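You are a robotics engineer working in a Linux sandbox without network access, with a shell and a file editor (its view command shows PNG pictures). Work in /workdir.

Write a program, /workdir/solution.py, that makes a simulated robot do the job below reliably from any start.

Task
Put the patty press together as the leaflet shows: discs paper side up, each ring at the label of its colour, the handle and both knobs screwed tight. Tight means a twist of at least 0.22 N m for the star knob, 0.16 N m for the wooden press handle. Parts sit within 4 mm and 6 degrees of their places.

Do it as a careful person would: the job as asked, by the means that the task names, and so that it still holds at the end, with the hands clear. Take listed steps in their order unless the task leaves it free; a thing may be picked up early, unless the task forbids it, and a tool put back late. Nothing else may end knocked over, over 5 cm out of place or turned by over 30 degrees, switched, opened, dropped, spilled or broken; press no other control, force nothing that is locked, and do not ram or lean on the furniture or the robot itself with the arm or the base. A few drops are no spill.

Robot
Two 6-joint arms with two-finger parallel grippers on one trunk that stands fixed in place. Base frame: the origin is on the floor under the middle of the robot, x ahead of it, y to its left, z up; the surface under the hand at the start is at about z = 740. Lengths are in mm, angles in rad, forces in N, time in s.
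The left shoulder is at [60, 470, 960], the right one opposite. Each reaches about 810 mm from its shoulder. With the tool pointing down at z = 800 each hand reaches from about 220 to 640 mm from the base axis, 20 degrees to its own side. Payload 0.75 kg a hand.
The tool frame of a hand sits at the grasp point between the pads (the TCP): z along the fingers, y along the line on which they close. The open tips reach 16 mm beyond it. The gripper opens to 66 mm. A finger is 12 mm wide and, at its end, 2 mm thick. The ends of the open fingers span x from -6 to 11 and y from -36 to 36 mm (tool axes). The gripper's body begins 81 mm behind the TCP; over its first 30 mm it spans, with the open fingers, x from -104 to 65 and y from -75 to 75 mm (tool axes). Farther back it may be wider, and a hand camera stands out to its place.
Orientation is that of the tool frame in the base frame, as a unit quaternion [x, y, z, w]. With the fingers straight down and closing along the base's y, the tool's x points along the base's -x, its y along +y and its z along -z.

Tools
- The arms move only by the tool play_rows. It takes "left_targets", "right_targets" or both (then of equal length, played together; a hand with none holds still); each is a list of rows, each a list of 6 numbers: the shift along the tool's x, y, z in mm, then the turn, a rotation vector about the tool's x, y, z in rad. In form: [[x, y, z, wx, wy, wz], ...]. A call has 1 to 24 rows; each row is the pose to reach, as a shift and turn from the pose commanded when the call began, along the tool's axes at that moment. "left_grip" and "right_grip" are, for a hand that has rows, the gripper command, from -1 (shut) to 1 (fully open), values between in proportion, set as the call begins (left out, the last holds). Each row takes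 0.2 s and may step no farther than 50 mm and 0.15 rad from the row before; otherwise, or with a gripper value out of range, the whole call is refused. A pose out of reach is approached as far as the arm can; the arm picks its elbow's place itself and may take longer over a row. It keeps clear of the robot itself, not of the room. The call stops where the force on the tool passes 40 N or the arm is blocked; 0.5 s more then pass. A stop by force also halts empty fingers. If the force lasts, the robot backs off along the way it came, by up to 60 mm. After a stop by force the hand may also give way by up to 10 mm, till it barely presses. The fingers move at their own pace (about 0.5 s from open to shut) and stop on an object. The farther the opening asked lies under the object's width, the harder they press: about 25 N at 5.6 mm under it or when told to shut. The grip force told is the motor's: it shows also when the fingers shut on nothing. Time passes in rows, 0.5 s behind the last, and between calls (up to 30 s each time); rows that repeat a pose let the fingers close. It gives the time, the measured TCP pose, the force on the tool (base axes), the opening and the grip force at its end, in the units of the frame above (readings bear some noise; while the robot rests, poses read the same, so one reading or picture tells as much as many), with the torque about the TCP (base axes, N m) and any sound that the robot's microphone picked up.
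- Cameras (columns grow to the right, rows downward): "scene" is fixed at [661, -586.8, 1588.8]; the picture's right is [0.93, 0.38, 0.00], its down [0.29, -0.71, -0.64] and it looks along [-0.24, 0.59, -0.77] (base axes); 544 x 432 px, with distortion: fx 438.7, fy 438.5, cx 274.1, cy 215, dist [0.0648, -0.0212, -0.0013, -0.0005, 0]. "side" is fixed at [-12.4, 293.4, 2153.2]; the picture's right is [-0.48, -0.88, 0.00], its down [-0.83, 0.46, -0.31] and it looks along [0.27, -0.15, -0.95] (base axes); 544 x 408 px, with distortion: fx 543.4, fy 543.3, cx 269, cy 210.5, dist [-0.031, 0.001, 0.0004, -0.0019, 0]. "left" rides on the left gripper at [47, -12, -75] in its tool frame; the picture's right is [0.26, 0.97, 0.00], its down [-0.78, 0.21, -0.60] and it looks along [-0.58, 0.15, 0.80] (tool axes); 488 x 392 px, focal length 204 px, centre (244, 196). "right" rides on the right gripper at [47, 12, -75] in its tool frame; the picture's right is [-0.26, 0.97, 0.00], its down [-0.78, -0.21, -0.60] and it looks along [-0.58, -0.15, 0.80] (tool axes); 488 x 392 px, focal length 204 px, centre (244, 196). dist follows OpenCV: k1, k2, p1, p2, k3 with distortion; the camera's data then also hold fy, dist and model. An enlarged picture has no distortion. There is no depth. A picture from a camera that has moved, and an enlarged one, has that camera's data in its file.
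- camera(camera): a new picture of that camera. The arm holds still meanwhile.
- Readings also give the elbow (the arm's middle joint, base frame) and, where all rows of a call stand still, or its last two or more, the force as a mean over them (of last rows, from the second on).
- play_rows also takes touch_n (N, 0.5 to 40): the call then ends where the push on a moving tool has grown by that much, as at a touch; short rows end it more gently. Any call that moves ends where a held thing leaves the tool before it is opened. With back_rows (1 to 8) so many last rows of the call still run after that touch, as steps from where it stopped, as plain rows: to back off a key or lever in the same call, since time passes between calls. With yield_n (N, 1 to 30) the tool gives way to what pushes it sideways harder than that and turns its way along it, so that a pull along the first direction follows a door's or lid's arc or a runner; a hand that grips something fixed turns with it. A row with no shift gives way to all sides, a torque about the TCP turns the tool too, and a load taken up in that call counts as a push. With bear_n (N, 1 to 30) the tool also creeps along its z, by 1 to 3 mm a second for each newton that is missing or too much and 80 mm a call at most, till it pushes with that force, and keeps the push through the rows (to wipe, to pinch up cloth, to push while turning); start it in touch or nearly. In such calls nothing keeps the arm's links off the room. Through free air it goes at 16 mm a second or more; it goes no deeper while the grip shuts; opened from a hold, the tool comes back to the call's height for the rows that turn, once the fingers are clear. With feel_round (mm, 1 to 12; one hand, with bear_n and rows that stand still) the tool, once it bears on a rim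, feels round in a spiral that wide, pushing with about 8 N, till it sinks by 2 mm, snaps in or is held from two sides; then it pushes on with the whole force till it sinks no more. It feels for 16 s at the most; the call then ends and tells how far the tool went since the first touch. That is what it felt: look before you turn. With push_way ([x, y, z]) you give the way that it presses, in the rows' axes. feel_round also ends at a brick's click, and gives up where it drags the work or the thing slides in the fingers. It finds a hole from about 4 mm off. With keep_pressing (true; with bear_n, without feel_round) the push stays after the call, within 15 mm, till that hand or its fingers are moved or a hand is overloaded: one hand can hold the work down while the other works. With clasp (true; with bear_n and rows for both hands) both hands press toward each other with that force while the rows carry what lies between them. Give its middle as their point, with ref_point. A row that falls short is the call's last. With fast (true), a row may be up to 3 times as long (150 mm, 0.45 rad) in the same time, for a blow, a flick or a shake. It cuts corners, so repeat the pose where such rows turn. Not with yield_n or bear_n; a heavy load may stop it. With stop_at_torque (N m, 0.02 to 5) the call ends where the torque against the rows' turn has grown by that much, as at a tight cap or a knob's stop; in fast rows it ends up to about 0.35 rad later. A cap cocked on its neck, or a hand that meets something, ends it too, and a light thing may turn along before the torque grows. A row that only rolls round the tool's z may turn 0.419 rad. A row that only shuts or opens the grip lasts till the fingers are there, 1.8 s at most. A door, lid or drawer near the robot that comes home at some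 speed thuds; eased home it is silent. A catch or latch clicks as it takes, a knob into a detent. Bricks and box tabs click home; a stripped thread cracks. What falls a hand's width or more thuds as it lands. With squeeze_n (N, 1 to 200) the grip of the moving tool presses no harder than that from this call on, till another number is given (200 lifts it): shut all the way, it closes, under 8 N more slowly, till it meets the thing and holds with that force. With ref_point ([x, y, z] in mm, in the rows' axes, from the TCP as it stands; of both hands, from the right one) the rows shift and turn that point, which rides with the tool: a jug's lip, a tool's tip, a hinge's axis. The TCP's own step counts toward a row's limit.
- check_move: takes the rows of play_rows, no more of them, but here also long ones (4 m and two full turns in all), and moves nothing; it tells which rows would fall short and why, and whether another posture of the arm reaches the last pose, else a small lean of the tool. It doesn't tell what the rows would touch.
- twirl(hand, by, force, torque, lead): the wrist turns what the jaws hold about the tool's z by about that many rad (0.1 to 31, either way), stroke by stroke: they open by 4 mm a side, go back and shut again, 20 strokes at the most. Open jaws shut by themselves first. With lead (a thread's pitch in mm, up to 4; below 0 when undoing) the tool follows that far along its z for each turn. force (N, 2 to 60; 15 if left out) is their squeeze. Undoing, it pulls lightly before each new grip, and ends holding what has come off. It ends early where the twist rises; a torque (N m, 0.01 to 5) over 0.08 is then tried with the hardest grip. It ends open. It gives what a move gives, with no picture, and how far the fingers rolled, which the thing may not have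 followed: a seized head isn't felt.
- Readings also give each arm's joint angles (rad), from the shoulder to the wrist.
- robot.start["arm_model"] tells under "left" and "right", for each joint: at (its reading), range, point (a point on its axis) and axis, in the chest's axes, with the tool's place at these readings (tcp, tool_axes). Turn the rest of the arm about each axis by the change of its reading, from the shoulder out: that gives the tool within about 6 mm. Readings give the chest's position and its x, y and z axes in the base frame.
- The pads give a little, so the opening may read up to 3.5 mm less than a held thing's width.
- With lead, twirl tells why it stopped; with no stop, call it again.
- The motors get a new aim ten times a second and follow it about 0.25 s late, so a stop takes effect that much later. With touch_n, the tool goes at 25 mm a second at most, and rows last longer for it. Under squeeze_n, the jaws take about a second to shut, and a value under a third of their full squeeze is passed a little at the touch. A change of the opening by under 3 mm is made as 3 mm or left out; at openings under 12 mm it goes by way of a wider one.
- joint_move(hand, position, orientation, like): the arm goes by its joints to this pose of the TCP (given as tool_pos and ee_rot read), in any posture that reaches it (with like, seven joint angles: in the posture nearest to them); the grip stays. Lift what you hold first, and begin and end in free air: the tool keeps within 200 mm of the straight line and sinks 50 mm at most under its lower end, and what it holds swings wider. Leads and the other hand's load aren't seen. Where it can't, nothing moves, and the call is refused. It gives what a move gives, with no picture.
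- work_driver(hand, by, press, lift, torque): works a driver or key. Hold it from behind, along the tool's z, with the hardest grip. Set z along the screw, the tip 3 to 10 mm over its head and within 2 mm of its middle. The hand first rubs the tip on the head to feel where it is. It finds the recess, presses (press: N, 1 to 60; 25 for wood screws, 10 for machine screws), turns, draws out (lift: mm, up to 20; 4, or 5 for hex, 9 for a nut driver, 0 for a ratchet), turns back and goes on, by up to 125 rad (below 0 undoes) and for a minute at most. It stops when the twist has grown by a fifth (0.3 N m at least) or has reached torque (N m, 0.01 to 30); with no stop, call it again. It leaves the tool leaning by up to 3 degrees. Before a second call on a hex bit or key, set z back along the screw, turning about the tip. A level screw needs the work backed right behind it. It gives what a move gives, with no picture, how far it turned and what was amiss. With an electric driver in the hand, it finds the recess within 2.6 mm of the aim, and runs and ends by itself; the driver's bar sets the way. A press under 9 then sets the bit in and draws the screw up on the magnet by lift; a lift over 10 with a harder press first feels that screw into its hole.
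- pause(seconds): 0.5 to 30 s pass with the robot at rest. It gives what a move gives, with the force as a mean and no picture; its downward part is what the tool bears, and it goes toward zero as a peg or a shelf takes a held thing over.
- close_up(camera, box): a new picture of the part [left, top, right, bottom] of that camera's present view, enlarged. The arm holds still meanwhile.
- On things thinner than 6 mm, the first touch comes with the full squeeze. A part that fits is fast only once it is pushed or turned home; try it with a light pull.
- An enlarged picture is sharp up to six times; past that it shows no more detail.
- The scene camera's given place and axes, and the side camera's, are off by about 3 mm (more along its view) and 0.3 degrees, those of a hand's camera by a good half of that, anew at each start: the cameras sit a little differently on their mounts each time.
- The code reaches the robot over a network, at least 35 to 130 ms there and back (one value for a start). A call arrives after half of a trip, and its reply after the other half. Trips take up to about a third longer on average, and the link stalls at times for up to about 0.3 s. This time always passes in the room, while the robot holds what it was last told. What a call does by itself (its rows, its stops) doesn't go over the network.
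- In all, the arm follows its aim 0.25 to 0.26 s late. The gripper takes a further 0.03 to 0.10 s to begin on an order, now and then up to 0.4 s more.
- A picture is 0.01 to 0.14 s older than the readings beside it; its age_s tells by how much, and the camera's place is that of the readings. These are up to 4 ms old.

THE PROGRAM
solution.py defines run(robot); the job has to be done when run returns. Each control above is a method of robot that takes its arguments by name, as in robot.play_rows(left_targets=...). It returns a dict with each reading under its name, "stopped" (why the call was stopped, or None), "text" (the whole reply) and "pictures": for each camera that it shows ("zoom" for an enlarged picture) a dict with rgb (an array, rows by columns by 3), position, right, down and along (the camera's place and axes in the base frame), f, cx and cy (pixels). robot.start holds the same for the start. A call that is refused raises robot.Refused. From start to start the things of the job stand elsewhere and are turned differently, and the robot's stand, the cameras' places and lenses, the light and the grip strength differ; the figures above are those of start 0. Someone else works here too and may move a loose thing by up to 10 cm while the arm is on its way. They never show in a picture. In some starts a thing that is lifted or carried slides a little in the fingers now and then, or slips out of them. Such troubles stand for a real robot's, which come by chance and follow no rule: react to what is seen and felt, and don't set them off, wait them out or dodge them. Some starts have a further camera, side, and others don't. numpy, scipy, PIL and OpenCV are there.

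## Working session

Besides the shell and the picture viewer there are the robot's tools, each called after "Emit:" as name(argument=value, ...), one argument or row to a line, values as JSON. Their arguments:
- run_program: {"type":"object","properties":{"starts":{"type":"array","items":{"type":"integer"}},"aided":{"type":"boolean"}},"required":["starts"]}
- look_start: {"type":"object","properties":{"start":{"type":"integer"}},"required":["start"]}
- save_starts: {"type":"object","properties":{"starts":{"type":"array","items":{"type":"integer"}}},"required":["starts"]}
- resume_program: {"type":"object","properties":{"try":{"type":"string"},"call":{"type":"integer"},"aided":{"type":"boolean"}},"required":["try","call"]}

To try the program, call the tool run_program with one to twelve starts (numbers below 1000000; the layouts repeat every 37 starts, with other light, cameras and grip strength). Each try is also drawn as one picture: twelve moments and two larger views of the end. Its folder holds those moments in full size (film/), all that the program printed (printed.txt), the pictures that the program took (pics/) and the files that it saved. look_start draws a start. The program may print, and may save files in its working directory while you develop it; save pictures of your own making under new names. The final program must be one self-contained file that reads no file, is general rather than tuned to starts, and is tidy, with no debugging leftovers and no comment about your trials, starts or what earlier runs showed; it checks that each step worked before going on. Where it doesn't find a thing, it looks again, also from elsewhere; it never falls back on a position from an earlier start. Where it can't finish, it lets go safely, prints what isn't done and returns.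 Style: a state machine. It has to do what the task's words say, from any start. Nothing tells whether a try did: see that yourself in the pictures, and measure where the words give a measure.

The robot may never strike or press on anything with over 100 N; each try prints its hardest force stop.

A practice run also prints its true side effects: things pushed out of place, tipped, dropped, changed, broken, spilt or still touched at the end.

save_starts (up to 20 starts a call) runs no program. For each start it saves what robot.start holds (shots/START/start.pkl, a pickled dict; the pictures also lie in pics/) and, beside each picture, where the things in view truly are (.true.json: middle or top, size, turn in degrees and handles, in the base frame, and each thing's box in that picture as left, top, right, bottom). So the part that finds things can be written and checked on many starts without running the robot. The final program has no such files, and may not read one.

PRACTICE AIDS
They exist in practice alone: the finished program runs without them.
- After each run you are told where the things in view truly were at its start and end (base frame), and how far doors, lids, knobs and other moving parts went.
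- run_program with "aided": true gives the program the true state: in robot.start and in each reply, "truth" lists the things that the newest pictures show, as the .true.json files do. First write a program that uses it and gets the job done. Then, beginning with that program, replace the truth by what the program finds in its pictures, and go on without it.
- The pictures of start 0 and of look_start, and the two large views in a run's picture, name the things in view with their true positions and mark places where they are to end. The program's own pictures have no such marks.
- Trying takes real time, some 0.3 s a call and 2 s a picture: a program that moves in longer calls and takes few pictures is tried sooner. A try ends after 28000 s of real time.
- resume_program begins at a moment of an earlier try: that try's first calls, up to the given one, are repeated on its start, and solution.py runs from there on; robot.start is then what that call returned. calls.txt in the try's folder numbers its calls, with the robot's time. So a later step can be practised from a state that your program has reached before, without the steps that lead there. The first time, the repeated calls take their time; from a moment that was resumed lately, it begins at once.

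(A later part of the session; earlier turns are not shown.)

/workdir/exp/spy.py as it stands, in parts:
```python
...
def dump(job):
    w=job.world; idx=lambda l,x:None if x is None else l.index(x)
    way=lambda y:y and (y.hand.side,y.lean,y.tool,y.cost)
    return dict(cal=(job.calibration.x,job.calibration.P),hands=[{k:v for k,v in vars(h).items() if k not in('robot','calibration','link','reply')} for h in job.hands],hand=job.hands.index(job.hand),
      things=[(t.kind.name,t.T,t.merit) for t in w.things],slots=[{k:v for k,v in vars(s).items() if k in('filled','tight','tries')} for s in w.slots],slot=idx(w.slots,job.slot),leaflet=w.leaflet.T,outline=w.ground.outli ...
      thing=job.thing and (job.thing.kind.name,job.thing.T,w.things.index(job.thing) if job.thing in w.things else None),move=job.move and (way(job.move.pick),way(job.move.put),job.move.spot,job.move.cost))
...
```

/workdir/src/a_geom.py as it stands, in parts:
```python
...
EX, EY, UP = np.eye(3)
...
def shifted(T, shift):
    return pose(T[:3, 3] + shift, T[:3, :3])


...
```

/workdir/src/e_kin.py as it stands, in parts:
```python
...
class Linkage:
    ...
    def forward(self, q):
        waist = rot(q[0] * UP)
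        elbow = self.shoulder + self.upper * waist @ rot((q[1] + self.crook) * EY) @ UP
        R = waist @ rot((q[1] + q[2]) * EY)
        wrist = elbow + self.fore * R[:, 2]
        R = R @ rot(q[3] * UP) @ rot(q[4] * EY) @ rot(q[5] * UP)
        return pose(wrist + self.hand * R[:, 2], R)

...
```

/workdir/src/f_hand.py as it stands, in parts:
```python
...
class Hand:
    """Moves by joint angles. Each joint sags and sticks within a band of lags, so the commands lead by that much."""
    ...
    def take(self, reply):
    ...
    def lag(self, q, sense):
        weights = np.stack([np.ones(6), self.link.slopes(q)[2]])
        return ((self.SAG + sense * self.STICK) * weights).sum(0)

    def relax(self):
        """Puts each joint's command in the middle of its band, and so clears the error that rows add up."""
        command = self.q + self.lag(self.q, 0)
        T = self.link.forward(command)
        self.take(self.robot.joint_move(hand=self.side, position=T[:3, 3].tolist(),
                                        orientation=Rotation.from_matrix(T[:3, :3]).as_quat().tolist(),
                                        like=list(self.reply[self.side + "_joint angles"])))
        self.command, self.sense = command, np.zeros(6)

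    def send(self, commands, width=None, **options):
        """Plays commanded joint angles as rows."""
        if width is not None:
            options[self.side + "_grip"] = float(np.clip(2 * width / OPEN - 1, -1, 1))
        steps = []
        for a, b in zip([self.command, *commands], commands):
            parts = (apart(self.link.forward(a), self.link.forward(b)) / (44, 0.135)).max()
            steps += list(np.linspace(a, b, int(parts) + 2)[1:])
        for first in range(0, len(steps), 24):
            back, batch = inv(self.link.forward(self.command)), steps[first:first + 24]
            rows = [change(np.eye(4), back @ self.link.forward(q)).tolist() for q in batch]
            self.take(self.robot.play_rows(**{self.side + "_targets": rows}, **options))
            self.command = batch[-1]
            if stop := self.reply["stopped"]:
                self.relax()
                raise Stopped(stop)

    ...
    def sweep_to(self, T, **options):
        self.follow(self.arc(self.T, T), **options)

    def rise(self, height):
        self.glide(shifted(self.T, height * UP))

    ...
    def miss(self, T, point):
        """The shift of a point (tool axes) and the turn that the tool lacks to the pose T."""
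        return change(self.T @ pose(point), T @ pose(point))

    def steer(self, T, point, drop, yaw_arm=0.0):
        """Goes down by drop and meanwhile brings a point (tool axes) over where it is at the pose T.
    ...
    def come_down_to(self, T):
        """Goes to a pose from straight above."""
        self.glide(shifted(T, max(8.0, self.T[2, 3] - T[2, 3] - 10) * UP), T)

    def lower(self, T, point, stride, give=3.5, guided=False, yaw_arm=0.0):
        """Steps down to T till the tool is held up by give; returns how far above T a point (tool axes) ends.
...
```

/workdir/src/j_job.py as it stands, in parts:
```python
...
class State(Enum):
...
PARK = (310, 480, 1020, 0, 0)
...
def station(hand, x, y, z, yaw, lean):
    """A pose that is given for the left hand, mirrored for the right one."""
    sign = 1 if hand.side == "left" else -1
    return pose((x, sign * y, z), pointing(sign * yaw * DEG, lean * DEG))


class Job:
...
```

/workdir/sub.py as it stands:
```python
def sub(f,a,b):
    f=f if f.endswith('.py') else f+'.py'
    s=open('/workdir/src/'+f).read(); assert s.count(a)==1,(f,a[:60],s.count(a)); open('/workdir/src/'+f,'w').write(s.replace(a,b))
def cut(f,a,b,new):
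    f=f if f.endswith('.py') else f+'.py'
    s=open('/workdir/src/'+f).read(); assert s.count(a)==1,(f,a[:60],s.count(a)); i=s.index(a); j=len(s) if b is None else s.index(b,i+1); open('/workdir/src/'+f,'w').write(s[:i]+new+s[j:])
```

```bash
cd /workdir && grep -v "^   fit.*see_\|track_base" runs/022_start0/notes.txt | cut -c1-190 | sed -n '1,400p' | grep -v "confirmed\|<listcomp>" | head -150
```

```text
[0] survey  t=0 cpu=0
   found [('sleeve', 380, -221), ('sleeve', 380, -112), ('spring', 503, -226), ('handle', 434, -264), ('bar', 327, 0), ('follower', 650, 293), ('spring', 273, -160), ('knob', 314, -225), ('k
[44] choose  t=65 cpu=23
   plan left -30 0.4 1.2 [340.1 403.2 745.9] None
[44] approach disc at the  t=65 cpu=24
[50] grasp disc at the  t=75 cpu=26
      come_down_to 1 calls [ 0.8 -0.4  0.4 -0.1 -0.1  0. ]
   fit29 locate disc sup 1.00 n 144 [-0.1 -0.   2.3  0.1  0.1  0. ]
      at [340.3 404.2 740.1] [-424.7 -110.5  -13.9] err [ 2.3 -1.8  0.6] tilt 0
      lower 3 calls [ 1.5 -0.6  0.   0.   0.1  0.1] [-425.5 -111.9   -7.4] 2.1 0.6 1.6 
      held [-1.5  0.  16.9] w 48.6 err [ 2.2 -2.3 -0.2] tilt 0
[59] carry disc at the  t=87 cpu=26
      held [-1.5  0.  16.9] w 48.6 err [-0.7 -3.1 -0.8] tilt 1
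      base err [-1.3 -3.2  0. ] tilt 0 | held err [-1.2 -3.3  1. ] tilt 1
[64] insert disc at the  t=98 cpu=27
      come_down_to 1 calls [ 0.1 -0.8  0.5 -0.   0.3 -0.1]
      held [-1.5  0.  16.9] w 48.6 err [-0.7 -3.   0.6] tilt 0
      base err [-1.1 -3.5  0. ] tilt 0 | held err [-0.7 -3.2  1. ] tilt 0
      lower 3 calls [-2.2  2.  -8.5  0.5  0.3  0.2] [-75.8   2.    8.5] 1.4 2.4 3.0 
      come_down_to 1 calls [-0.6 -0.2 -3.1  0.2  0.1 -0.1]
      held [-1.5  0.  16.9] w 48.6 err [-0.8 -2.9  1.2] tilt 0
      base err [-1.  -3.6  0. ] tilt 0 | held err [-0.7 -3.   1.5] tilt 0
      lower 10 calls [-0.4 -0.1 -0.9  0.4  0.3  0. ] [-78.1   0.4   0.9] 0.9 0.4 0.4 0.4 1.7 1.0 1.4 0.4 0.4 0.4 
[88] verify disc at the  t=124 cpu=27
      base err [-1.2 -3.3  0. ] tilt 0 
   fit38 locate disc sup 1.00 n 144 [ 0.  -0.5  1.4 -0.1 -0.1 -0. ]
      at [478.5  67.5 755.3] [-77.5  -0.    1.3] err [-0.5 -3.5  1.8] tilt 0
[90] choose disc at the  t=124 cpu=27
   plan left 23 0.9 0.4 [325.5 200.1 746.7] None
[90] approach disc at the  t=124 cpu=28
[95] grasp disc at the  t=138 cpu=30
      come_down_to 1 calls [-0.4 -0.9 -0.1  0.2  0.2 -0.1]
   fit40 locate disc sup 0.99 n 180 [ 0.2  0.1  0.6 -0.  -0.2 -0. ]
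      at [324.8 202.1 740. ] [-224.  -142.6  -14. ] err [-0.2 -0.9  0.5] tilt 0
      lower 5 calls [-0.6 -0.4  1.2  0.   0.2 -0.1] [-224.4 -141.9   -8.3] 2.2 0.6 0.7 1.1 0.8 
      held [ 5.6  0.1 17.2] w 49.4 err [-0.6 -1.8 -0.1] tilt 0
[106] carry disc at the  t=152 cpu=30
      held [ 5.6  0.1 17.2] w 49.4 err [-1.2 -3.3  0.2] tilt 0
      base err [-1.2 -3.2  0. ] tilt 0 | held err [-2.1 -3.2  0.6] tilt 0
[111] insert disc at the  t=160 cpu=31
      come_down_to 1 calls [0.  0.5 0.2 0.2 0.1 0.2]
      held [ 5.5  0.1 17.2] w 49.4 err [-1.2 -2.1  1. ] tilt 0
      base err [-1.2 -3.2  0. ] tilt 0 | held err [-1.9 -2.3  1. ] tilt 0
      lower 9 calls [-1.  -0.3 -0.3  0.6  0.5 -0. ] [-0.2  1.   0.3] 0.8 0.3 0.6 0.7 0.8 0.6 0.7 0.8 1.0 
[126] verify disc at the  t=178 cpu=31
      base err [-1.4 -3.2  0. ] tilt 0 
   fit47 locate disc sup 0.98 n 181 [-0.1  0.5  0.8 -0.   0.1  0. ]
      at [484.6  -9.  754.8] [-0.5 -0.   0.8] err [-2.4 -3.   1.3] tilt 0
[128] choose disc at the  t=178 cpu=31
   plan left 36 1.5 1.9 [316.  283.4 745.9] None
[128] approach disc at the  t=178 cpu=31
[133] grasp disc at the  t=189 cpu=34
      come_down_to 1 calls [-1.   0.7 -0.1 -0.   0.1 -0. ]
   fit49 locate disc sup 0.96 n 162 [ 0.   0.3  0.7  0.2 -0.1 -0. ]
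      at [315.7 284.  740. ] [-306.3 -144.3  -14. ] err [ 0.7 -2.   0.5] tilt 0
      lower 4 calls [ 0.8 -0.5  0.5 -0.2 -0.2  0.2] [-306.9 -145.1   -6.9] 2.5 1.3 0.9 1.0 
      held [ 7.  -0.1 17.7] w 49.4 err [ 0.7 -1.8  0.2] tilt 0
[143] carry disc at the  t=204 cpu=34
      held [ 7.  -0.1 17.8] w 49.4 err [-2.  -3.  -0.2] tilt 0
      base err [-1.2 -3.2  0. ] tilt 0 | held err [-2.4 -3.2  0.1] tilt 0
[148] insert disc at the  t=214 cpu=34
      come_down_to 1 calls [-0.4 -1.2  0.3  0.2 -0.1  0. ]
      held [ 7.  -0.1 17.8] w 49.4 err [-1.4 -2.1 -0.2] tilt 0
      base err [-0.8 -3.2  0. ] tilt 0 | held err [-1.8 -2.8 -0. ] tilt 0
      lower 3 calls [ -0.9   1.7 -12.4   0.6   0.5   0.3] [79.8  0.8 12.4] 0.8 1.3 2.0 
      come_down_to 1 calls [-0.6  0.3 -1.6  0.2  0.1 -0.1]
      held [ 7.  -0.1 17.9] w 49.4 err [-1.7 -3.7 -0.3] tilt 0
      base err [-0.5 -3.2  0. ] tilt 0 | held err [-1.6 -2.8 -0.3] tilt 0
      lower 10 calls [-0.1  0.2 -0.6  0.   0.2 -0.3] [78.2  0.1  0.6] 1.3 1.3 2.0 0.7 0.8 1.4 1.0 0.4 0.2 0.3 
[172] verify disc at the  t=241 cpu=35
      base err [-0.5 -3.1  0. ] tilt 0 
   fit58 locate disc sup 0.96 n 178 [ 0.1 -0.2  0.7 -0.2 -0.6  0. ]
      at [491.8 -87.5 754.7] [78.2  0.1  0.7] err [-2.3 -3.5  1.2] tilt 0
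[174] choose disc at the  t=241 cpu=35
   plan left -15 0.1 1.6 [533.1 440.7 752. ] None
[174] approach red ring t=241 cpu=35
[179] grasp red ring t=251 cpu=38
      come_down_to 1 calls [-0.4  0.5  0.4  0.1  0.2 -0.4]
   fit60 locate red ring sup 0.90 n 260 [ 0.2  0.3  0.6 -0.3 -0.3 -0. ]
      at [531.4 438.8 740. ] [-443.2   82.   -14. ] err [ 2.3 -4.2  0. ] tilt 0
      lower 6 calls [ 1.1  0.3  1.   0.2 -0.3 -0.3] [-443.    80.9    2. ] 0.7 0.4 0.7 1.2 1.8 1.2 
      held [-3.3  0.3 22.4] w 57.2 err [ 2.4 -4.3  0.4] tilt 1
[191] carry red ring t=267 cpu=38
      held [-3.3  0.3 22.4] w 57.2 err [-1.1 -4.  -0.5] tilt 1
      base err [-0.9 -3.2  0. ] tilt 0 | held err [-0.8 -3.6  0.1] tilt 1
[196] insert red ring t=277 cpu=38
      come_down_to 1 calls [ 0.5 -0.1 -0.6 -0.2  0.1 -0. ]
      held [-3.3  0.3 22.4] w 57.2 err [-0.8 -2.6 -0.3] tilt 0
      base err [-1.  -3.1  0. ] tilt 0 | held err [-1.  -2.8  0. ] tilt 0
      lower 7 calls [ 0.6 -1.7  1.4 -0.3 -0.   0.1] [-79.8  -0.5   2.6] 0.3 0.3 0.3 0.4 0.4 0.8 1.8 
      lower 2 calls [ 0.5 -1.3 -0.  -0.2 -0.   0.1] [-79.4  -0.4   0. ]  
[211] verify red ring t=294 cpu=39
      base err [-1.1 -3.   0. ] tilt 0 
   fit67 locate red ring sup 0.99 n 241 [-0.7  1.2 -0.4  0.3 -0.1 -0.1]
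      at [477.8  69.6 753.6] [-79.2  -0.5  -0.4] err [-0.2 -3.5 -0.4] tilt 0
[213] choose red ring t=294 cpu=39
   plan left 30 1.1 1.1 [403.  224.1 751.8] None
[213] approach yellow ring t=294 cpu=39
[218] grasp yellow ring t=308 cpu=42
      come_down_to 1 calls [ 0.1  0.2 -1.4  0.1  0.1  0.4]
   fit69 locate yellow ring sup 0.89 n 272 [-0.3 -0.5 -0.4 -0.1  0.  -0. ]
      at [403.4 226.2 740. ] [-241.5  -61.9  -14. ] err [ 0.3 -1.8 -0. ] tilt 0
      lower 7 calls [-0.6 -0.1  0.8  0.3  0.4  0.2] [-241.5  -61.3    2.2] 0.6 1.5 0.7 1.6 0.9 1.0 0.6 
      held [10.1  0.2 21.2] w 57.5 err [ 0.5 -2.1  0.3] tilt 0
[231] carry yellow ring t=324 cpu=42
      held [10.2  0.3 21.2] w 57.5 err [-1.  -2.9 -1.3] tilt 1
      base err [-1.2 -3.2  0. ] tilt 0 | held err [-1.1 -3.4 -0.1] tilt 1
[236] insert yellow ring t=334 cpu=42
      come_down_to 1 calls [ 0.2  0.1  0.3 -0.  -0.1 -0.2]
      held [10.1  0.2 21.3] w 57.5 err [ 0.6 -3.6  0.6] tilt 0
      base err [-1.1 -3.3  0. ] tilt 0 | held err [-0.9 -3.4 -0.1] tilt 0
      lower 8 calls [ 0.3 -0.9  1.4  0.3  0.1  0.1] [-0.9 -0.2  2.6] 1.5 0.3 0.4 0.2 0.2 0.2 0.4 0.9 
      lower 1 calls [ 0.2 -0.7 -0.3  0.3  0.1  0.1] [-0.7 -0.2  0.3]  
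[251] verify yellow ring t=352 cpu=43
      base err [-1.2 -3.3  0. ] tilt 0 
   fit76 locate yellow ring sup 0.90 n 247 [ 0.1  0.  -0.6  0.3  0.  -0. ]
      at [484.9  -9.6 753.4] [-0.   0.1 -0.6] err [-1.1 -3.7 -0.6] tilt 0
[253] choose yellow ring t=352 cpu=43
   plan left -40 1.2 3.3 [532.5 328.5 753.7] None
[253] approach green ring t=352 cpu=43
[258] grasp green ring t=364 cpu=46
      come_down_to 1 calls [-0.2  0.4  0.2  0.1 -0.  -0.2]
   fit78 locate green ring sup 0.95 n 275 [ 0.3  0.4  1.2 -0.1 -0.2  0. ]
      at [531.2 330.1 740.1] [-334.6   75.3  -13.9] err [ 2.2 -3.9  0.1] tilt 0
      lower 6 calls [-0.1 -0.3 -0.2  0.2 -0.2 -0.3] [-334.9   75.4    3.2] 1.1 0.4 0.3 0.3 0.3 0.3 
      held [-8.7  0.1 20.6] w 57.8 err [ 1.7 -3.7  0.2] tilt 0
[270] carry green ring t=380 cpu=46
      held [-8.7  0.1 20.6] w 57.8 err [-2.  -3.2 -1.1] tilt 1
      base err [-1.3 -3.4  0. ] tilt 0 | held err [-1.9 -3.3  0.2] tilt 1
[276] insert green ring t=397 cpu=47
      come_down_to 1 calls [-0.1  0.4 -0.4  0.1 -0.  -0.1]
      held [-8.7  0.1 20.6] w 57.8 err [-1.6 -2.9 -0.7] tilt 0
      base err [-1.3 -3.3  0. ] tilt 0 | held err [-1.7 -3.4 -0.5] tilt 0
      lower 3 calls [ -1.    1.6 -11.7   0.4   0.2   0.1] [79.6  0.9 15.7] 1.7 0.5 1.9 
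      come_down_to 1 calls [-1.   0.4 -2.  -0.   0.2  0.1]
      held [-8.7  0.1 20.6] w 57.8 err [-1.7 -3.7  0. ] tilt 0
      base err [-1.2 -3.2  0. ] tilt 0 | held err [-1.9 -3.9  0.1] tilt 0
      lower 9 calls [ 0.3 -0.1  0.3 -0.6 -0.1  0.1] [77.9 -0.3  3.7] 1.1 0.9 0.8 0.9 1.5 1.4 0.2 0.6 0.3 
      lower 2 calls [ 0.4 -0.4  0.  -0.5 -0.2 -0. ] [77.6 -0.4 -0. ]  
[301] verify green ring t=425 cpu=47
      base err [-1.3 -3.5  0. ] tilt 0 
   fit87 locate green ring sup 1.00 n 219 [-0.2  0.1 -0.6  0.  -0.  -0. ]
      at [491.2 -87.5 753.4] [77.9 -0.2 -0.6] err [-1.8 -3.5 -0.6] tilt 0
[303] choose green ring t=425 cpu=47
   plan left -30 0.6 1.0 [517.2 256.2 760.8] None
[303] approach follower at  t=425 cpu=48
[309] grasp follower at  t=444 cpu=51
      come_down_to 1 calls [ 0.5 -0.7  0.3  0.1 -0.1 -0.2]
   fit89 locate follower sup 1.00 n 169 [-0.3  0.4  2.5 -0.1 -0.2  0.1]
      at [516.  256.2 740.2] [-262.5   53.8  -13.8] err [ 1.  -3.8  0.2] tilt 0
```

```bash
cd /workdir && for s in 0 1 2 3 7 8; do echo "== $s"; tail -14 runs/022_start$s/notes.txt | cut -c1-200; done
```

```text
== 0
   fit133 track_base base sup 0.95 n 113 [ 0.5  0.3  1.1 -0.1 -0.2  0.3]
[544] choose bar t=769 cpu=70
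[544] search bar t=769 cpu=70
   fit134 track_base base sup 0.92 n 244 [-0.4  0.2 -0.2  0.1  0.1 -0.2]
   fit135 track_base base sup 0.87 n 169 [ 0.1 -0.5 -0.1  0.1  0.1 -0.3]
   fit136 confirmed spring sup 0.37 n 61 [-0.3  1.  -2.5  0.   0.9 -0.3]
   fit137 confirmed spring sup 0.37 n 55 [-0.1 -0.6 -0.5  0.1  1.2  0. ]
   fit138 track_base base sup 0.00 n 0 [0. 0. 0. 0. 0. 0.]
   fit139 track_base base sup 0.00 n 0 [0. 0. 0. 0. 0. 0.]
   fit140 track_base base sup 1.00 n 86 [ 0.3 -0.   0.5  0.1 -0.1  0.1]
   fit141 track_base base sup 0.99 n 270 [ 0.4  0.4 -0.1  0.1  0.1 -0. ]
   TROUBLE there is no clear way for the right hand
[564] recover bar t=809 cpu=85
[564] finish bar t=809 cpu=85
== 1
   fit82 track_base base sup 0.99 n 186 [-0.2  0.2  0.2  0.   0.  -0. ]
      base err [-8.7  4.3  0. ] tilt 0 
   fit83 locate yellow ring sup 0.97 n 267 [-1.1  0.8 -0.5 -0.  -0.1 -0. ]
      at [431.2 -42.8 753.5] [-0.8 -1.1 -0.5] err [-7.9  4.3 -0.5] tilt 0
[279] choose yellow ring t=377 cpu=43
   plan left 0 0.0 0.1 [383.2 300.9 751.3] [340.  -8. 740.]
[279] approach green ring t=377 cpu=44
   fit84 track_base base sup 0.00 n 0 [0. 0. 0. 0. 0. 0.]
[284] grasp green ring t=388 cpu=46
      come_down_to 1 calls [ 0.2  0.4  0.4  0.  -0.3 -0.1]
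   fit85 locate green ring sup 0.00 n 0 [ 0.8  0.6 -0.   0.  -0.  -0. ]
   TROUBLE the green ring isn't seen where it should be
[286] recover green ring t=392 cpu=47
[286] finish green ring t=392 cpu=47
== 2
   fit45 track_base base sup 1.00 n 242 [ 0.4 -0.1 -0.1  0.  -0.  -0. ]
      base err [-1.8 -0.8  0. ] tilt 0 
   fit46 locate disc sup 0.96 n 177 [-0.8  1.1  0.9 -0.2 -0.3  0. ]
      at [514.4 -43.5 754.8] [-0.9 -0.8  0.8] err [-2.6 -0.5  1.3] tilt 0
[117] choose disc at the  t=170 cpu=31
   plan left 0 0.0 0.0 [344.  338.9 745.2] [392.  38. 740.]
[117] approach disc at the  t=170 cpu=32
   fit47 track_base base sup 0.00 n 0 [0. 0. 0. 0. 0. 0.]
[122] grasp disc at the  t=182 cpu=34
      come_down_to 1 calls [-1.6  0.2 -0.9  0.1  0.2 -0. ]
   fit48 locate disc sup 0.03 n 6 [-0.7 -0.2 -0.3  0.   0.1  0. ]
   TROUBLE the disc isn't seen where it should be
[124] recover disc at the  t=186 cpu=34
[124] finish disc at the  t=186 cpu=34
== 3
      come_down_to 1 calls [ 1.2  0.6  1.3 -0.  -0.3 -0.3]
   fit85 locate green ring sup 0.85 n 256 [-0.1  0.9  0.5  0.1  0.   0.1]
      at [537.7 363.5 740.1] [-324.6  -64.9  -13.9] err [-3.3 -1.5  0.1] tilt 0
      lower 7 calls [ 1.6 -0.3  1.3  0.  -0.4 -0.2] [-324.6  -66.5    1.7] 2.3 1.3 2.2 0.3 1.0 0.7 1.6 
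   fit86 see_held green ring sup 0.88 n 189 [-0.4  0.2  0.1 -0.2 -0.   0.2]
      held [10.7  0.2 20.2] w 57.8 err [-2.8 -1.1 -0.1] tilt 0
[266] carry green ring t=350 cpu=48
   fit87 see_held green ring sup 0.87 n 188 [-0.  -0.   0.1  0.  -0.1 -0. ]
      held [10.7  0.1 20.3] w 57.8 err [-2.7 -1.3 -1.2] tilt 1
   fit88 track_base base sup 1.00 n 65 [ 0.   0.2 -0.4  0.1 -0.1 -0.1]
   fit89 track_base base sup 1.00 n 65 [ 0.1  0.  -0.4  0.1 -0.1 -0.1]
   TROUBLE the base isn't seen
[271] recover green ring t=359 cpu=49
[271] finish green ring t=359 cpu=49
== 7
   fit90 locate green ring sup 1.00 n 216 [-0.4  0.9 -0.4 -0.1  0.1 -0. ]
      at [454.2 -91.3 753.6] [77.1 -0.4 -0.4] err [ 1.2 -3.3 -0.4] tilt 0
[314] choose green ring t=401 cpu=50
   plan left -15 0.5 0.9 [542.3 233.5 758.2] None
[314] approach follower at  t=401 cpu=51
   fit91 track_base base sup 0.98 n 148 [ 0.6  0.1  0.4 -0.  -0.   0.1]
[320] grasp follower at  t=416 cpu=54
      come_down_to 1 calls [ 1.2  0.4 -1.2 -0.1  0.3  0.5]
   fit92 locate follower sup 0.95 n 194 [ 0.1 -0.1  0.4  0.   0.1  0. ]
      at [542.9 233.  740.1] [-247.8   85.9  -13.9] err [ 4.9 -4.   0.1] tilt 0
      lower 3 calls [ -3.7   3.4 -16.9   0.4   0.7  -0.2] [-244.4   89.7   28.9] 2.0 3.6 5.1 
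   TROUBLE the fingers don't get down beside the follower
[325] recover follower at  t=424 cpu=54
[325] finish follower at  t=424 cpu=54
== 8
      held [ 2.6  0.1 23.5] w 56.9 err [-6.6 -0.3  0.3] tilt 0
[172] carry red ring t=250 cpu=40
   fit60 see_held red ring sup 0.87 n 225 [ 0.  -0.   0.  -0.  -0.1  0. ]
      held [ 2.6  0.1 23.5] w 56.9 err [-6.   0.8 -0. ] tilt 0
   fit61 track_base base sup 1.00 n 110 [ 0.5 -0.8  0.1 -0.  -0.2 -0. ]
[176] set_down red ring t=255 cpu=43
      come_down_to 1 calls [ 0.5 -0.7  1.3  0.   0.1  0. ]
      lower 4 calls [-0.1  1.1 -0.6  0.5  0.2  0.1] [ 68.7  86.9 -14.4] 1.6 0.5 0.9 1.1 
[184] choose red ring t=269 cpu=43
   plan right 0 0.1 0.6 [367.6 -10.6 752.6] None
[184] approach red ring t=269 cpu=43
   TROUBLE there is no clear way for the left hand
[184] recover red ring t=269 cpu=43
[184] finish red ring t=269 cpu=43
```

```bash
cd /workdir && cat exp/mv.py; cat exp/lg.py | head -60; ./py exp/mv.py 022_start7 318 326; ./py exp/mv.py 022_start0 62 76;  ./py exp/mv.py 022_start0 146 158
```

```text
from lg import *
np.set_printoptions(precision=1,suppress=True,linewidth=220,sign=' ')
L=Log(sys.argv[1]); a,b=map(int,sys.argv[2:4]); links={s:Linkage(L.d['start'],s) for s in('left','right')}
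f=lambda v:' '.join('%6.1f'%x for x in v)
for m in L.d['moves']:
    if a<=m['n']<=b:
        k=links[m['side']]; c=m['commands']
        print(m['n'],(m['by2']+'/'+m['by'])[:12].ljust(12),len(c),'dc',f((c[-1]-m['c0'])*1e3),'|dq',f((m['q']-m['q0'])*1e3),'|c-q',f((c[-1]-m['q'])*1e3),'|dp',f(change(k.forward(m['q0']),k.forward(m['q']))[:3]))
print(m['q'])
from dev import *
KINDS={k.name:k for k in [DISC,*RINGS.values(),FOLLOWER,SLEEVE,BAR,HANDLE,SPRING,KNOB,BASE]}
class Log:
    def __init__(s,run):
        s.d=pickle.load(open(f'runs/{run}/log.pkl','rb')); s.pics=s.d['pics']; s.fits=s.d['fits']; s.run=run
    def pic(s,i,place=None):
        e=s.pics[i]; d=dict(e['data']); d['rgb']=cv2.imdecode(d['rgb'],1); p=Picture(d,e['mount'])
        for h in finger_hulls(e['width']): p.cover(h)
        p.place=e['T']@e['mount'] if place is None else place; return p
    def fit(s,k):
        f=s.fits[k]; return [s.pic(*x) for x in f['pics']],KINDS[f['kind']],Fit(*f['prior']),[(KINDS[n].shape,T,m) for n,T,m in f['others']],f
    def drawfit(s,k,scale=1,which=None):
        ps,kind,prior,others,f=s.fit(k); return [draw(p,[(kind.shape,f['T'],others)],scale) for p in ps]
    def job(s,n):
        ns={}; src=open('exp/spy.py').read(); g=globals(); exec(src[src.index('def dump'):src.index('SNAPS={}')].replace('for k in KINDS','for k in KINDS.values()'),g)
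        class R: start=s.d['start']
        job=Job(R); name,d=pickle.loads(s.d['snaps'][n]); restore(job,d); return job
if __name__=='__main__':
    ims=[];names=[]
    for a in sys.argv[1:]:
        if '_' in a: L=Log(a); continue
        if a[0]=='p': ims.append(draw(L.pic(int(a[1:])),[],1)); names.append(a+' '+L.pics[int(a[1:])]['tag'])
        else:
            for im in L.drawfit(int(a)): ims.append(im); names.append('%s %s %s %.2f'%(L.run[4:],a,L.fits[int(a)]['by'],L.fits[int(a)]['support']))
    montage(ims,'tmp/m.png',3 if len(ims)<10 else 4,1 if len(ims)<10 else .75,names)
320 glide/follow 7 dc   -3.9   77.4    3.1    7.0  -67.3  -23.7 |dq   -5.3   54.7   12.8    9.0  -73.6  -19.2 |c-q    1.1    1.6  -15.7    1.7    5.8   -4.6 |dp    2.0   -3.2  -33.5
322 steer/follow 2 dc    4.4    6.4    1.8    1.4  -10.9   -2.3 |dq    4.9    4.8    3.7    0.7  -10.2    0.1 |c-q    0.6    3.1  -17.6    2.5    5.1   -7.0 |dp    1.2    2.3   -3.7
323 steer/follow 2 dc   -5.0    6.5    1.6   -0.0  -10.6   -3.7 |dq   -0.7   13.3   -0.3    0.5    0.2   -2.1 |c-q   -3.7   -3.8  -15.7    2.0   -5.6   -8.6 |dp   -2.0    0.8   -6.9
324 steer/follow 3 dc   -1.7   14.7  -26.5   -8.0   -4.6   -8.1 |dq   -3.4   16.6  -35.0   -2.9   -0.4  -12.0 |c-q   -2.0   -5.7   -7.2   -3.1   -9.8   -4.7 |dp    5.9   -6.1    0.1
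[-0.5  0.9  1.   0.2  1.3  1.2]
64 glide/follow 8 dc    3.7  115.3   36.3   22.9 -110.5  -69.7 |dq    1.1   98.4   39.3   26.6 -111.7  -75.1 |c-q    2.7   -5.0   -9.7    1.7    0.6    5.4 |dp   -0.6    2.2  -66.1
67 steer/follow 2 dc    0.0    3.6    0.0    0.7   -5.1   -3.4 |dq   -0.0    5.5    0.4    1.8   -2.9   -2.0 |c-q    2.7   -6.9  -10.1    0.6   -1.6    3.9 |dp   -0.2    0.5   -3.1
68 steer/follow 2 dc    0.0    3.7   -0.0    0.7   -6.5   -4.3 |dq   -0.1    8.6   -2.0   -0.0    0.3   -0.1 |c-q    2.8  -11.9   -8.1    1.2   -8.4   -0.3 |dp   -0.6    0.8   -4.3
69 steer/follow 3 dc   -4.8   12.7  -28.9    0.3   11.2    8.1 |dq    0.3    8.6  -22.8    0.0   -0.1    7.1 |c-q   -2.3   -7.8  -14.2    1.6    3.0    0.7 |dp    3.1   -4.0    1.5
71 glide/follow 4 dc    0.0  -37.2   -0.0   -7.8   23.0   15.9 |dq   -0.2  -17.2   -0.1   -4.1   16.0   10.8 |c-q    0.4  -41.3   -2.9    3.1    1.9    2.0 |dp   -0.2    0.1    9.7
72 glide/follow 5 dc   -2.9   31.7   15.0    7.9   -9.9  -13.7 |dq    0.2   -4.3   14.3    2.0   -4.0   -8.8 |c-q   -2.7   -5.3   -2.2    9.0   -3.9   -2.9 |dp   -1.3    2.2   -1.5
75 steer/follow 2 dc   -0.6    3.6    0.0    0.2   -1.8   -1.9 |dq   -0.5    2.4    2.1    3.7   -4.5   -3.2 |c-q   -2.8   -4.1   -4.3    5.5   -1.2   -1.6 |dp    0.1    0.0   -1.7
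76 steer/follow 2 dc   -0.8    3.6    0.0    0.1   -1.5   -1.8 |dq   -0.7    2.5    3.1    1.1   -4.2   -1.9 |c-q   -2.9   -3.0   -7.4    4.5    1.4   -1.6 |dp   -0.6    0.1   -2.3
[ 0.7  1.   0.7  0.   1.4 -0. ]
148 glide/follow 10 dc    2.6  120.2   12.4   22.7 -121.7  -27.5 |dq    3.4   98.7   29.8   15.0 -127.0  -21.0 |c-q   -0.3   -4.4  -25.3    7.1    1.6   -6.5 |dp    0.6    1.0  -66.2
151 steer/follow 2 dc    0.1    3.7   -0.6    0.7   -5.1   -1.1 |dq    0.0    7.3  -10.5   -0.0    0.3    0.0 |c-q   -0.2   -7.9  -15.3    7.8   -3.9   -7.7 |dp    0.8   -1.1   -0.9
152 steer/follow 2 dc    0.0    3.7   -0.6    0.6   -0.5   -0.4 |dq   -0.0    3.7   -2.6    0.1   -3.4    0.0 |c-q   -0.2   -7.9  -13.4    8.4   -1.0   -8.1 |dp    0.2   -0.5   -1.2
153 steer/follow 2 dc    0.0    3.8   -0.7    0.7    0.0   -0.1 |dq   -0.0   -0.1    1.8   -0.1   -6.1   -0.0 |c-q   -0.1   -4.1  -15.9    9.1    5.1   -8.2 |dp    0.2   -0.5    0.0
155 glide/follow 3 dc    0.0  -35.1    7.7   -6.3   20.0    6.9 |dq   -0.4  -16.8    6.1   -2.9   14.1    3.9 |c-q    0.6  -45.0   -4.5   -2.3    1.8    3.1 |dp   -0.7    0.6    7.6
156 glide/follow 5 dc    0.0   43.9  -19.9    7.0    0.6  -10.4 |dq    0.6    9.8   -9.7    2.8    6.7   -7.0 |c-q    0.0  -10.9  -14.7    1.8   -4.2   -0.3 |dp    0.5    0.8   -3.6
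[ 0.7  1.   0.7  0.   1.4 -0. ]
```

```bash
cd /workdir; ls -t exp | head -20; grep -l joint_move exp/*.py; for f in $(grep -l "joint_move\|relax" exp/e1*.py); do echo "=== $f"; cat $f | cut -c1-220; done | head -90
```

```text
e13.py
spy.py
t36.py
ik2.py
e12.py
t37.py
t35.py
e11.py
iksim.py
t34.py
t33.py
plot.py
mv.py
t32.py
lg.py
t27.py
t31.py
t30.py
t29.py
t28.py
exp/e11.py
exp/e12.py
=== exp/e11.py

def survey(s):
    h=s.hands[1]; f=lambda v:' '.join('%6.1f'%x for x in v)
    def jm(c):
        T=h.link.forward(c); r=SPY.joint_move(hand='left',position=T[:3,3].tolist(),orientation=Rotation.from_matrix(T[:3,:3]).as_quat().tolist()); h.take(r); h.command=c
    def wig(a): return lambda c:h.send([c+(0,0,0,0,0,a),c,c])
    def two(c): h.send([c+(0,0,0,0,0,.02),c-(0,0,0,0,0,.02),c,c])
    modes=dict(jm=jm,plain=lambda c:h.send([c,c,c]),w04=wig(.04),w02=wig(.02),two=two,touch=lambda c:h.send([c,c,c],touch_n=30))
    for P in [pose((400,120,880),pointing(-.6,16*DEG)),pose((400,-20,880),pointing(-1,35*DEG))]:
        for name,go in modes.items():
            h.sweep_to(shifted(P,40*UP)); h.glide(shifted(P,15*UP),step=10); lag=h.lag.copy(); note(name,'c-q',f((h.command-h.q)*1e3))
            for k in range(1,11):
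                T=shifted(P,(15-1.5*k)*UP); h.goal=h.angles_for(T); t=SPY.clock; before=h.T
                try: go(h.goal+lag)
                except SPY.Refused as e: note('refused',e); break
                note('  c-q',f((h.command-h.q)*1e3),'| step',f(change(before,h.T)[:3]),'| miss',f(change(T,h.T)[:3]),'t %.1f'%(SPY.clock-t))
    return State.END
Job.survey=survey
=== exp/e12.py

def survey(s):
    rng=np.random.default_rng(int(abs(SPY.start['left_tool_pos'][0]*10))); D=[]
    for h in s.hands: h.sweep_to(station(h,*PARK))
    for h in s.hands[:1]:
        def jm(c):
            T=h.link.forward(c); r=SPY.joint_move(hand=h.side,position=T[:3,3].tolist(),orientation=Rotation.from_matrix(T[:3,:3]).as_quat().tolist(),like=np.insert(c*h.link.signs,2,0).tolist()); q0,c0=h.q,h.command; h.t
            D.append((h.side,c0,q0,c,h.q,h.force,h.torque))
        for P in [(300,330,900,-20,0),(400,200,900,-40,0),(400,60,900,-55,20),(380,-60,900,-60,40),(330,300,900,-30,-30),(620,470,900,0,20),(350,150,900,40,30),(350,150,900,-120,30)]:
            T=station(h,*P); h.sweep_to(shifted(T,60*UP)); q=h.angles_for(T); jm(q); D.pop()
            for k in range(20):
                jm(q+rng.uniform(-1,1,6)*[.02,.03,.03,.04,.04,.04])
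            h.sweep_to(shifted(T,90*UP))
        h.sweep_to(station(h,*PARK))
    pickle.dump(D,open('D.pkl','wb'))
    return State.END
Job.survey=survey
=== exp/e13.py

def survey(s):
    rng=np.random.default_rng(int(abs(SPY.start['left_tool_pos'][0]*10))); p=np.array([8,0,18.])
    for h in s.hands: h.relax(); h.sweep_to(station(h,*PARK))
    for h in s.hands:
        for P in [(300,330,880,-20,0),(400,200,880,-40,0),(400,60,880,-55,20),(380,-60,880,-60,40),(330,300,880,-30,-30),(620,470,880,0,20),(350,150,880,40,30),(350,150,880,-120,30)]:
            T=station(h,*P); h.sweep_to(shifted(T,70*UP)); note(P,h.miss(shifted(T,70*UP),p)*MM); h.relax()
            h.come_down_to(shifted(T,10*UP)); T=shifted(T,rng.normal(size=3)*.7)
            h.lower(shifted(T,-4*UP),p,2.0)
            h.lower(shifted(T,-30*UP),p,10,guided=True)
            U=shifted(h.T,40*UP); h.rise(40); note('      rise',h.miss(U,p)*MM)
            h.rise(50)
        h.sweep_to(station(h,*PARK))
    return State.END
Job.survey=survey
```

```bash
cd /workdir && for r in runs/01[6-9]_*; do if grep -q "^jm" $r/notes.txt 2>/dev/null; then echo $r; grep -A10 "^jm\|^plain" $r/notes.txt | cut -c1-150 | head -48; fi; done; cat exp/ik2.py | head -40
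```

```text
runs/017_start0
jm c-q   -0.7    3.5   11.0   -1.4   -5.4   -1.4
  c-q   -0.9   -7.7    1.4    3.8   -4.3   -4.8 | step   -3.1    2.3  -10.0 | miss   -3.1    1.5   -9.3 t 0.9
  c-q   -1.0   -5.9    3.1    4.1   -8.6   -5.3 | step   -0.1    0.2   -0.3 | miss   -3.2    1.7   -8.1 t 0.8
  c-q   -0.9   -5.4    1.5    4.5   -9.6   -5.8 | step   -0.5    0.5   -1.8 | miss   -3.8    2.2   -8.4 t 0.9
  c-q   -1.1   -7.2    2.7    4.8  -10.4   -6.2 | step    0.1   -0.0   -2.0 | miss   -3.7    2.1   -8.9 t 0.8
  c-q   -1.0   -6.7    4.5    5.1  -11.4   -6.7 | step    0.2   -0.4   -0.7 | miss   -3.4    1.7   -8.2 t 0.9
  c-q   -1.1   -6.2    4.0    5.5  -10.3   -7.1 | step    0.0   -0.0   -1.3 | miss   -3.4    1.7   -8.0 t 0.8
  c-q   -1.1   -6.3    2.0    5.7   -8.0   -7.7 | step   -0.2    0.2   -2.1 | miss   -3.6    1.9   -8.6 t 0.9
  c-q   -1.4   -5.4    1.9    6.0   -9.8   -8.2 | step   -0.1    0.3   -1.2 | miss   -3.8    2.2   -8.3 t 0.8
  c-q   -1.1   -7.9    3.7    6.5  -10.0   -8.7 | step    0.1   -0.4   -2.2 | miss   -3.7    1.8   -8.9 t 0.8
  c-q   -1.2   -5.4    0.8    6.8   -9.1   -9.1 | step   -0.4    0.4   -1.1 | miss   -4.1    2.3   -8.6 t 0.9
plain c-q   -1.2   -5.6    3.6    5.5   -9.3   -8.4
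  c-q   -0.9   -6.2    1.9    5.8   -9.7   -8.8 | step   -0.6    0.4   -2.3 | miss   -3.8    1.9   -8.7 t 1.3
  c-q   -0.9   -6.1    2.6    6.2   -8.8   -9.3 | step    0.2   -0.3   -1.2 | miss   -3.6    1.6   -8.3 t 1.2
  c-q   -0.9   -7.0    1.5    6.4   -7.7   -7.8 | step   -0.2    0.2   -2.2 | miss   -3.8    1.8   -9.1 t 1.3
  c-q   -0.8   -7.2    1.3    6.8   -6.9   -8.3 | step   -0.1   -0.1   -1.6 | miss   -3.9    1.7   -9.2 t 1.3
  c-q   -1.2   -5.1    0.1    7.0   -7.2   -8.8 | step   -0.1    0.3   -0.9 | miss   -4.0    2.0   -8.6 t 1.2
  c-q   -1.1   -5.7    2.1    7.4   -8.4   -7.2 | step    0.2   -0.4   -1.2 | miss   -3.8    1.7   -8.3 t 1.2
  c-q   -1.1   -3.6    0.2    7.6   -7.4   -7.8 | step   -0.3    0.2   -1.1 | miss   -4.1    1.9   -7.9 t 1.3
  c-q   -1.2   -2.7   -1.4    8.0   -6.2   -8.3 | step   -0.1    0.2   -1.5 | miss   -4.2    2.1   -7.8 t 1.3
  c-q   -1.3   -3.4   -0.9    8.3   -8.9   -8.6 | step   -0.3    0.3   -1.8 | miss   -4.5    2.4   -8.2 t 1.2
  c-q   -1.2   -3.3    0.7    6.7   -9.2   -7.3 | step    0.5   -0.2   -0.9 | miss   -4.0    2.2   -7.6 t 1.2
--
jm c-q   -3.5   -0.4    1.2    2.8  -12.5   -6.9
  c-q   -3.1   -6.2   -2.8    2.4   -3.6   -6.6 | step   -0.1    0.1   -5.5 | miss   -2.8    3.0  -11.7 t 0.8
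  c-q   -3.5   -4.9   -3.2    2.0   -4.5   -6.2 | step    0.1    0.3   -1.0 | miss   -2.7    3.3  -11.2 t 0.8
  c-q   -3.3   -6.6   -3.0    1.8   -4.0   -5.8 | step   -0.1   -0.0   -2.3 | miss   -2.8    3.3  -12.1 t 0.8
  c-q   -3.4   -6.1   -3.3    1.4   -2.8   -3.4 | step    0.1   -0.0   -1.2 | miss   -2.7    3.2  -11.8 t 0.9
  c-q   -3.2   -5.7   -3.6    1.0   -5.0   -3.0 | step   -0.3    0.3   -1.6 | miss   -3.0    3.5  -11.9 t 1.0
  c-q   -3.0   -7.4   -2.0    0.8   -3.7   -2.6 | step    0.2   -0.5   -1.7 | miss   -2.8    3.0  -12.1 t 0.8
  c-q   -3.2   -5.4   -4.3    2.4   -2.3   -4.2 | step   -0.2    0.3   -1.0 | miss   -3.0    3.3  -11.6 t 0.9
  c-q   -3.0   -6.5   -3.2    2.1   -4.3   -3.8 | step   -0.1    0.1   -2.0 | miss   -3.1    3.4  -12.1 t 0.8
  c-q   -3.1   -5.2   -2.6    1.7   -5.5   -3.4 | step    0.1   -0.0   -0.6 | miss   -3.0    3.3  -11.2 t 0.9
  c-q   -3.0   -6.7   -2.8    1.3   -4.7   -3.0 | step   -0.0    0.1   -2.4 | miss   -3.1    3.4  -12.1 t 0.8
plain c-q   -1.6   -8.4   -1.5    0.8   -8.7   -2.9
  c-q   -1.2   -8.2    0.1    0.5   -9.5   -2.5 | step    0.0   -0.4   -0.8 | miss   -3.8    2.6  -12.5 t 1.2
  c-q   -1.3   -6.8   -1.4    2.1   -7.6   -4.2 | step   -0.1    0.0   -1.0 | miss   -3.9    2.6  -12.0 t 1.2
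  c-q   -1.3   -6.9   -3.1    1.8   -6.0   -3.8 | step   -0.1    0.3   -2.0 | miss   -4.0    2.9  -12.5 t 1.3
  c-q   -1.1   -6.5   -3.6    1.5   -4.9   -3.4 | step   -0.0   -0.1   -1.3 | miss   -4.1    2.8  -12.3 t 1.2
  c-q   -1.5   -5.9   -3.9    3.0   -5.1   -5.0 | step   -0.0    0.1   -1.3 | miss   -4.1    3.0  -12.2 t 1.3
  c-q   -1.8   -8.4   -3.1    2.6   -7.4   -4.6 | step   -0.0    0.4   -2.9 | miss   -4.1    3.4  -13.5 t 1.2
  c-q   -1.7   -6.4   -1.8    2.3   -9.2   -4.2 | step    0.1   -0.2   -0.0 | miss   -4.0    3.2  -12.1 t 1.2
  c-q   -1.4   -5.9   -0.8    2.0  -11.2   -3.7 | step   -0.1   -0.1   -1.0 | miss   -4.2    3.1  -11.6 t 1.3
  c-q   -1.3   -5.2   -3.1    2.5   -7.9   -3.5 | step   -0.1    0.1   -1.6 | miss   -4.3    3.2  -11.7 t 1.2
  c-q   -1.4   -4.0   -4.6    2.3   -6.7   -4.9 | step   -0.1    0.2   -1.2 | miss   -4.4    3.3  -11.4 t 1.2
from iksim import *
SAG,STICK=Hand.SAG,Hand.STICK/.87
def prep(run,side):
    L=Log(run); k=Linkage(L.d['start'],side); M=[m for m in L.d['moves'] if m['side']==side]; prev=None
    for m in M:
        m['reset']=prev is None or norm(prev-m['c0'])>1e-9; prev=m['commands'][-1]
        m['poses']=[fk(k,q)[:2] for q in np.vstack([m['c0'],m['commands']])]
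        W=np.stack([np.ones(6),k.slopes(m['q'])[2]]); m['mid']=(SAG*W).sum(0); m['half']=(STICK*W).sum(0)
    return k,M
def sim(k,M,lam,w,tp,tr,sub=1,iters=30,least=0,gain=1,anchor=False):
    W=np.array([1,1,1,w,w,w]); E=[]; I=lam*lam*np.eye(6)
    for m in M:
        if m['reset']: a=m['c0'].copy(); st=fk(k,a)
        P=m['poses']
        if anchor: D=st[1]@P[0][1].T; P=[(st[0]+D@(p-P[0][0]),D@R) for p,R in P]
        q=m['q0']
        for (p0,R0),(p1,R1) in zip(P,P[1:]):
            d=logR(R1@R0.T)
            for i in range(sub):
                s=(i+1)/sub; p=p0+s*(p1-p0); R=rot(s*d)@R0
                for it in range(iters):
                    e=np.r_[p-st[0],logR(R@st[1].T)]
                    if it>=least and e[:3]@e[:3]<tp*tp and e[3:]@e[3:]<tr*tr: break
                    J=st[2]*W[:,None]; a=a+gain*J.T@np.linalg.solve(J@J.T+I,e*W); st=fk(k,a)
                q=np.clip(q,a-m['mid']-m['half'],a-m['mid']+m['half'])
        if len(P)<10: E.append(q-m['q'])
    return np.array(E)*1000
if __name__=='__main__':
    k,M=prep('019_start0','right')
    def score(*p,**kw): return np.sqrt((sim(k,M,*p,**kw)**2).mean(0))
    print('exact',score(1e-4,1,1e-5,1e-5))
    res=[]
    for p in itertools.product((.01,.05,.1,.2),(.15,.3,1),(.0005,.001,.002,.003),(.005,.01,.02),(1,2)):
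        s=score(*p); res.append((norm(s),p,s))
    for r in sorted(res,key=lambda r:r[0])[:12]: print(r[1],r[2])
```

```bash
cd /workdir && cat > tmp/ed.py <<'E'
from sub import *
cut('f_hand','    def relax(self):','    def send(self','''    def anchor(self, command):
        """Sets the joints' commands outright, which clears the error that rows add up."""
        T = self.link.forward(command)
        self.take(self.robot.joint_move(hand=self.side, position=T[:3, 3].tolist(),
                                        orientation=Rotation.from_matrix(T[:3, :3]).as_quat().tolist(),
                                        like=list(self.reply[self.side + "_joint angles"])))
        self.command = command

    def relax(self):
        """Puts each joint's command in the middle of its band, so that the tool presses on nothing."""
        self.sense = np.zeros(6)
        self.anchor(self.q + self.lag(self.q, self.sense))

''')
sub('f_hand','''self.T[2, 3] - T[2, 3] - 10) * UP), T)
''','''self.T[2, 3] - T[2, 3] - 10) * UP), T)
        self.anchor(self.q + self.lag(self.q, self.sense))
''')
E
./py tmp/ed.py; cat > exp/e14.py <<'E'

def survey(s):
    rng=np.random.default_rng(int(abs(SPY.start['left_tool_pos'][0]*10))); p=np.array([8,0,18.]); D=[]
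    plain=Hand.send
    def jm(h,commands,width=None,**o): h.anchor(commands[-1])
    for h in s.hands: h.relax(); h.sweep_to(station(h,*PARK))
    for h in s.hands:
        for P in [(300,330,880,-20,0),(400,200,880,-40,0),(400,60,880,-55,20),(380,-60,880,-60,40),(330,300,880,-30,-30),(620,470,880,0,20),(540,235,880,-30,-15),(490,-80,880,-50,36),(350,150,880,-120,30)]:
          for mode in ('rows','jm'):
            T=station(h,*P); h.sweep_to(shifted(T,70*UP)+0); h.relax()
            h.come_down_to(shifted(T,10*UP)); T=shifted(T,rng.normal(size=3)*.7)
            if mode=='jm': Hand.send=jm
            M=[h.miss(T,p)]
            for k in range(8):
                h.steer(T,p,2.0); M.append(h.miss(T,p))
            Hand.send=plain; D.append((mode,h.side,P,np.array(M)))
            h.rise(50)
        h.sweep_to(station(h,*PARK))
    pickle.dump(D,open('D.pkl','wb'))
    return State.END
Job.survey=survey
E
./mk spy exp/e14.py
```

```text
(no output)
```

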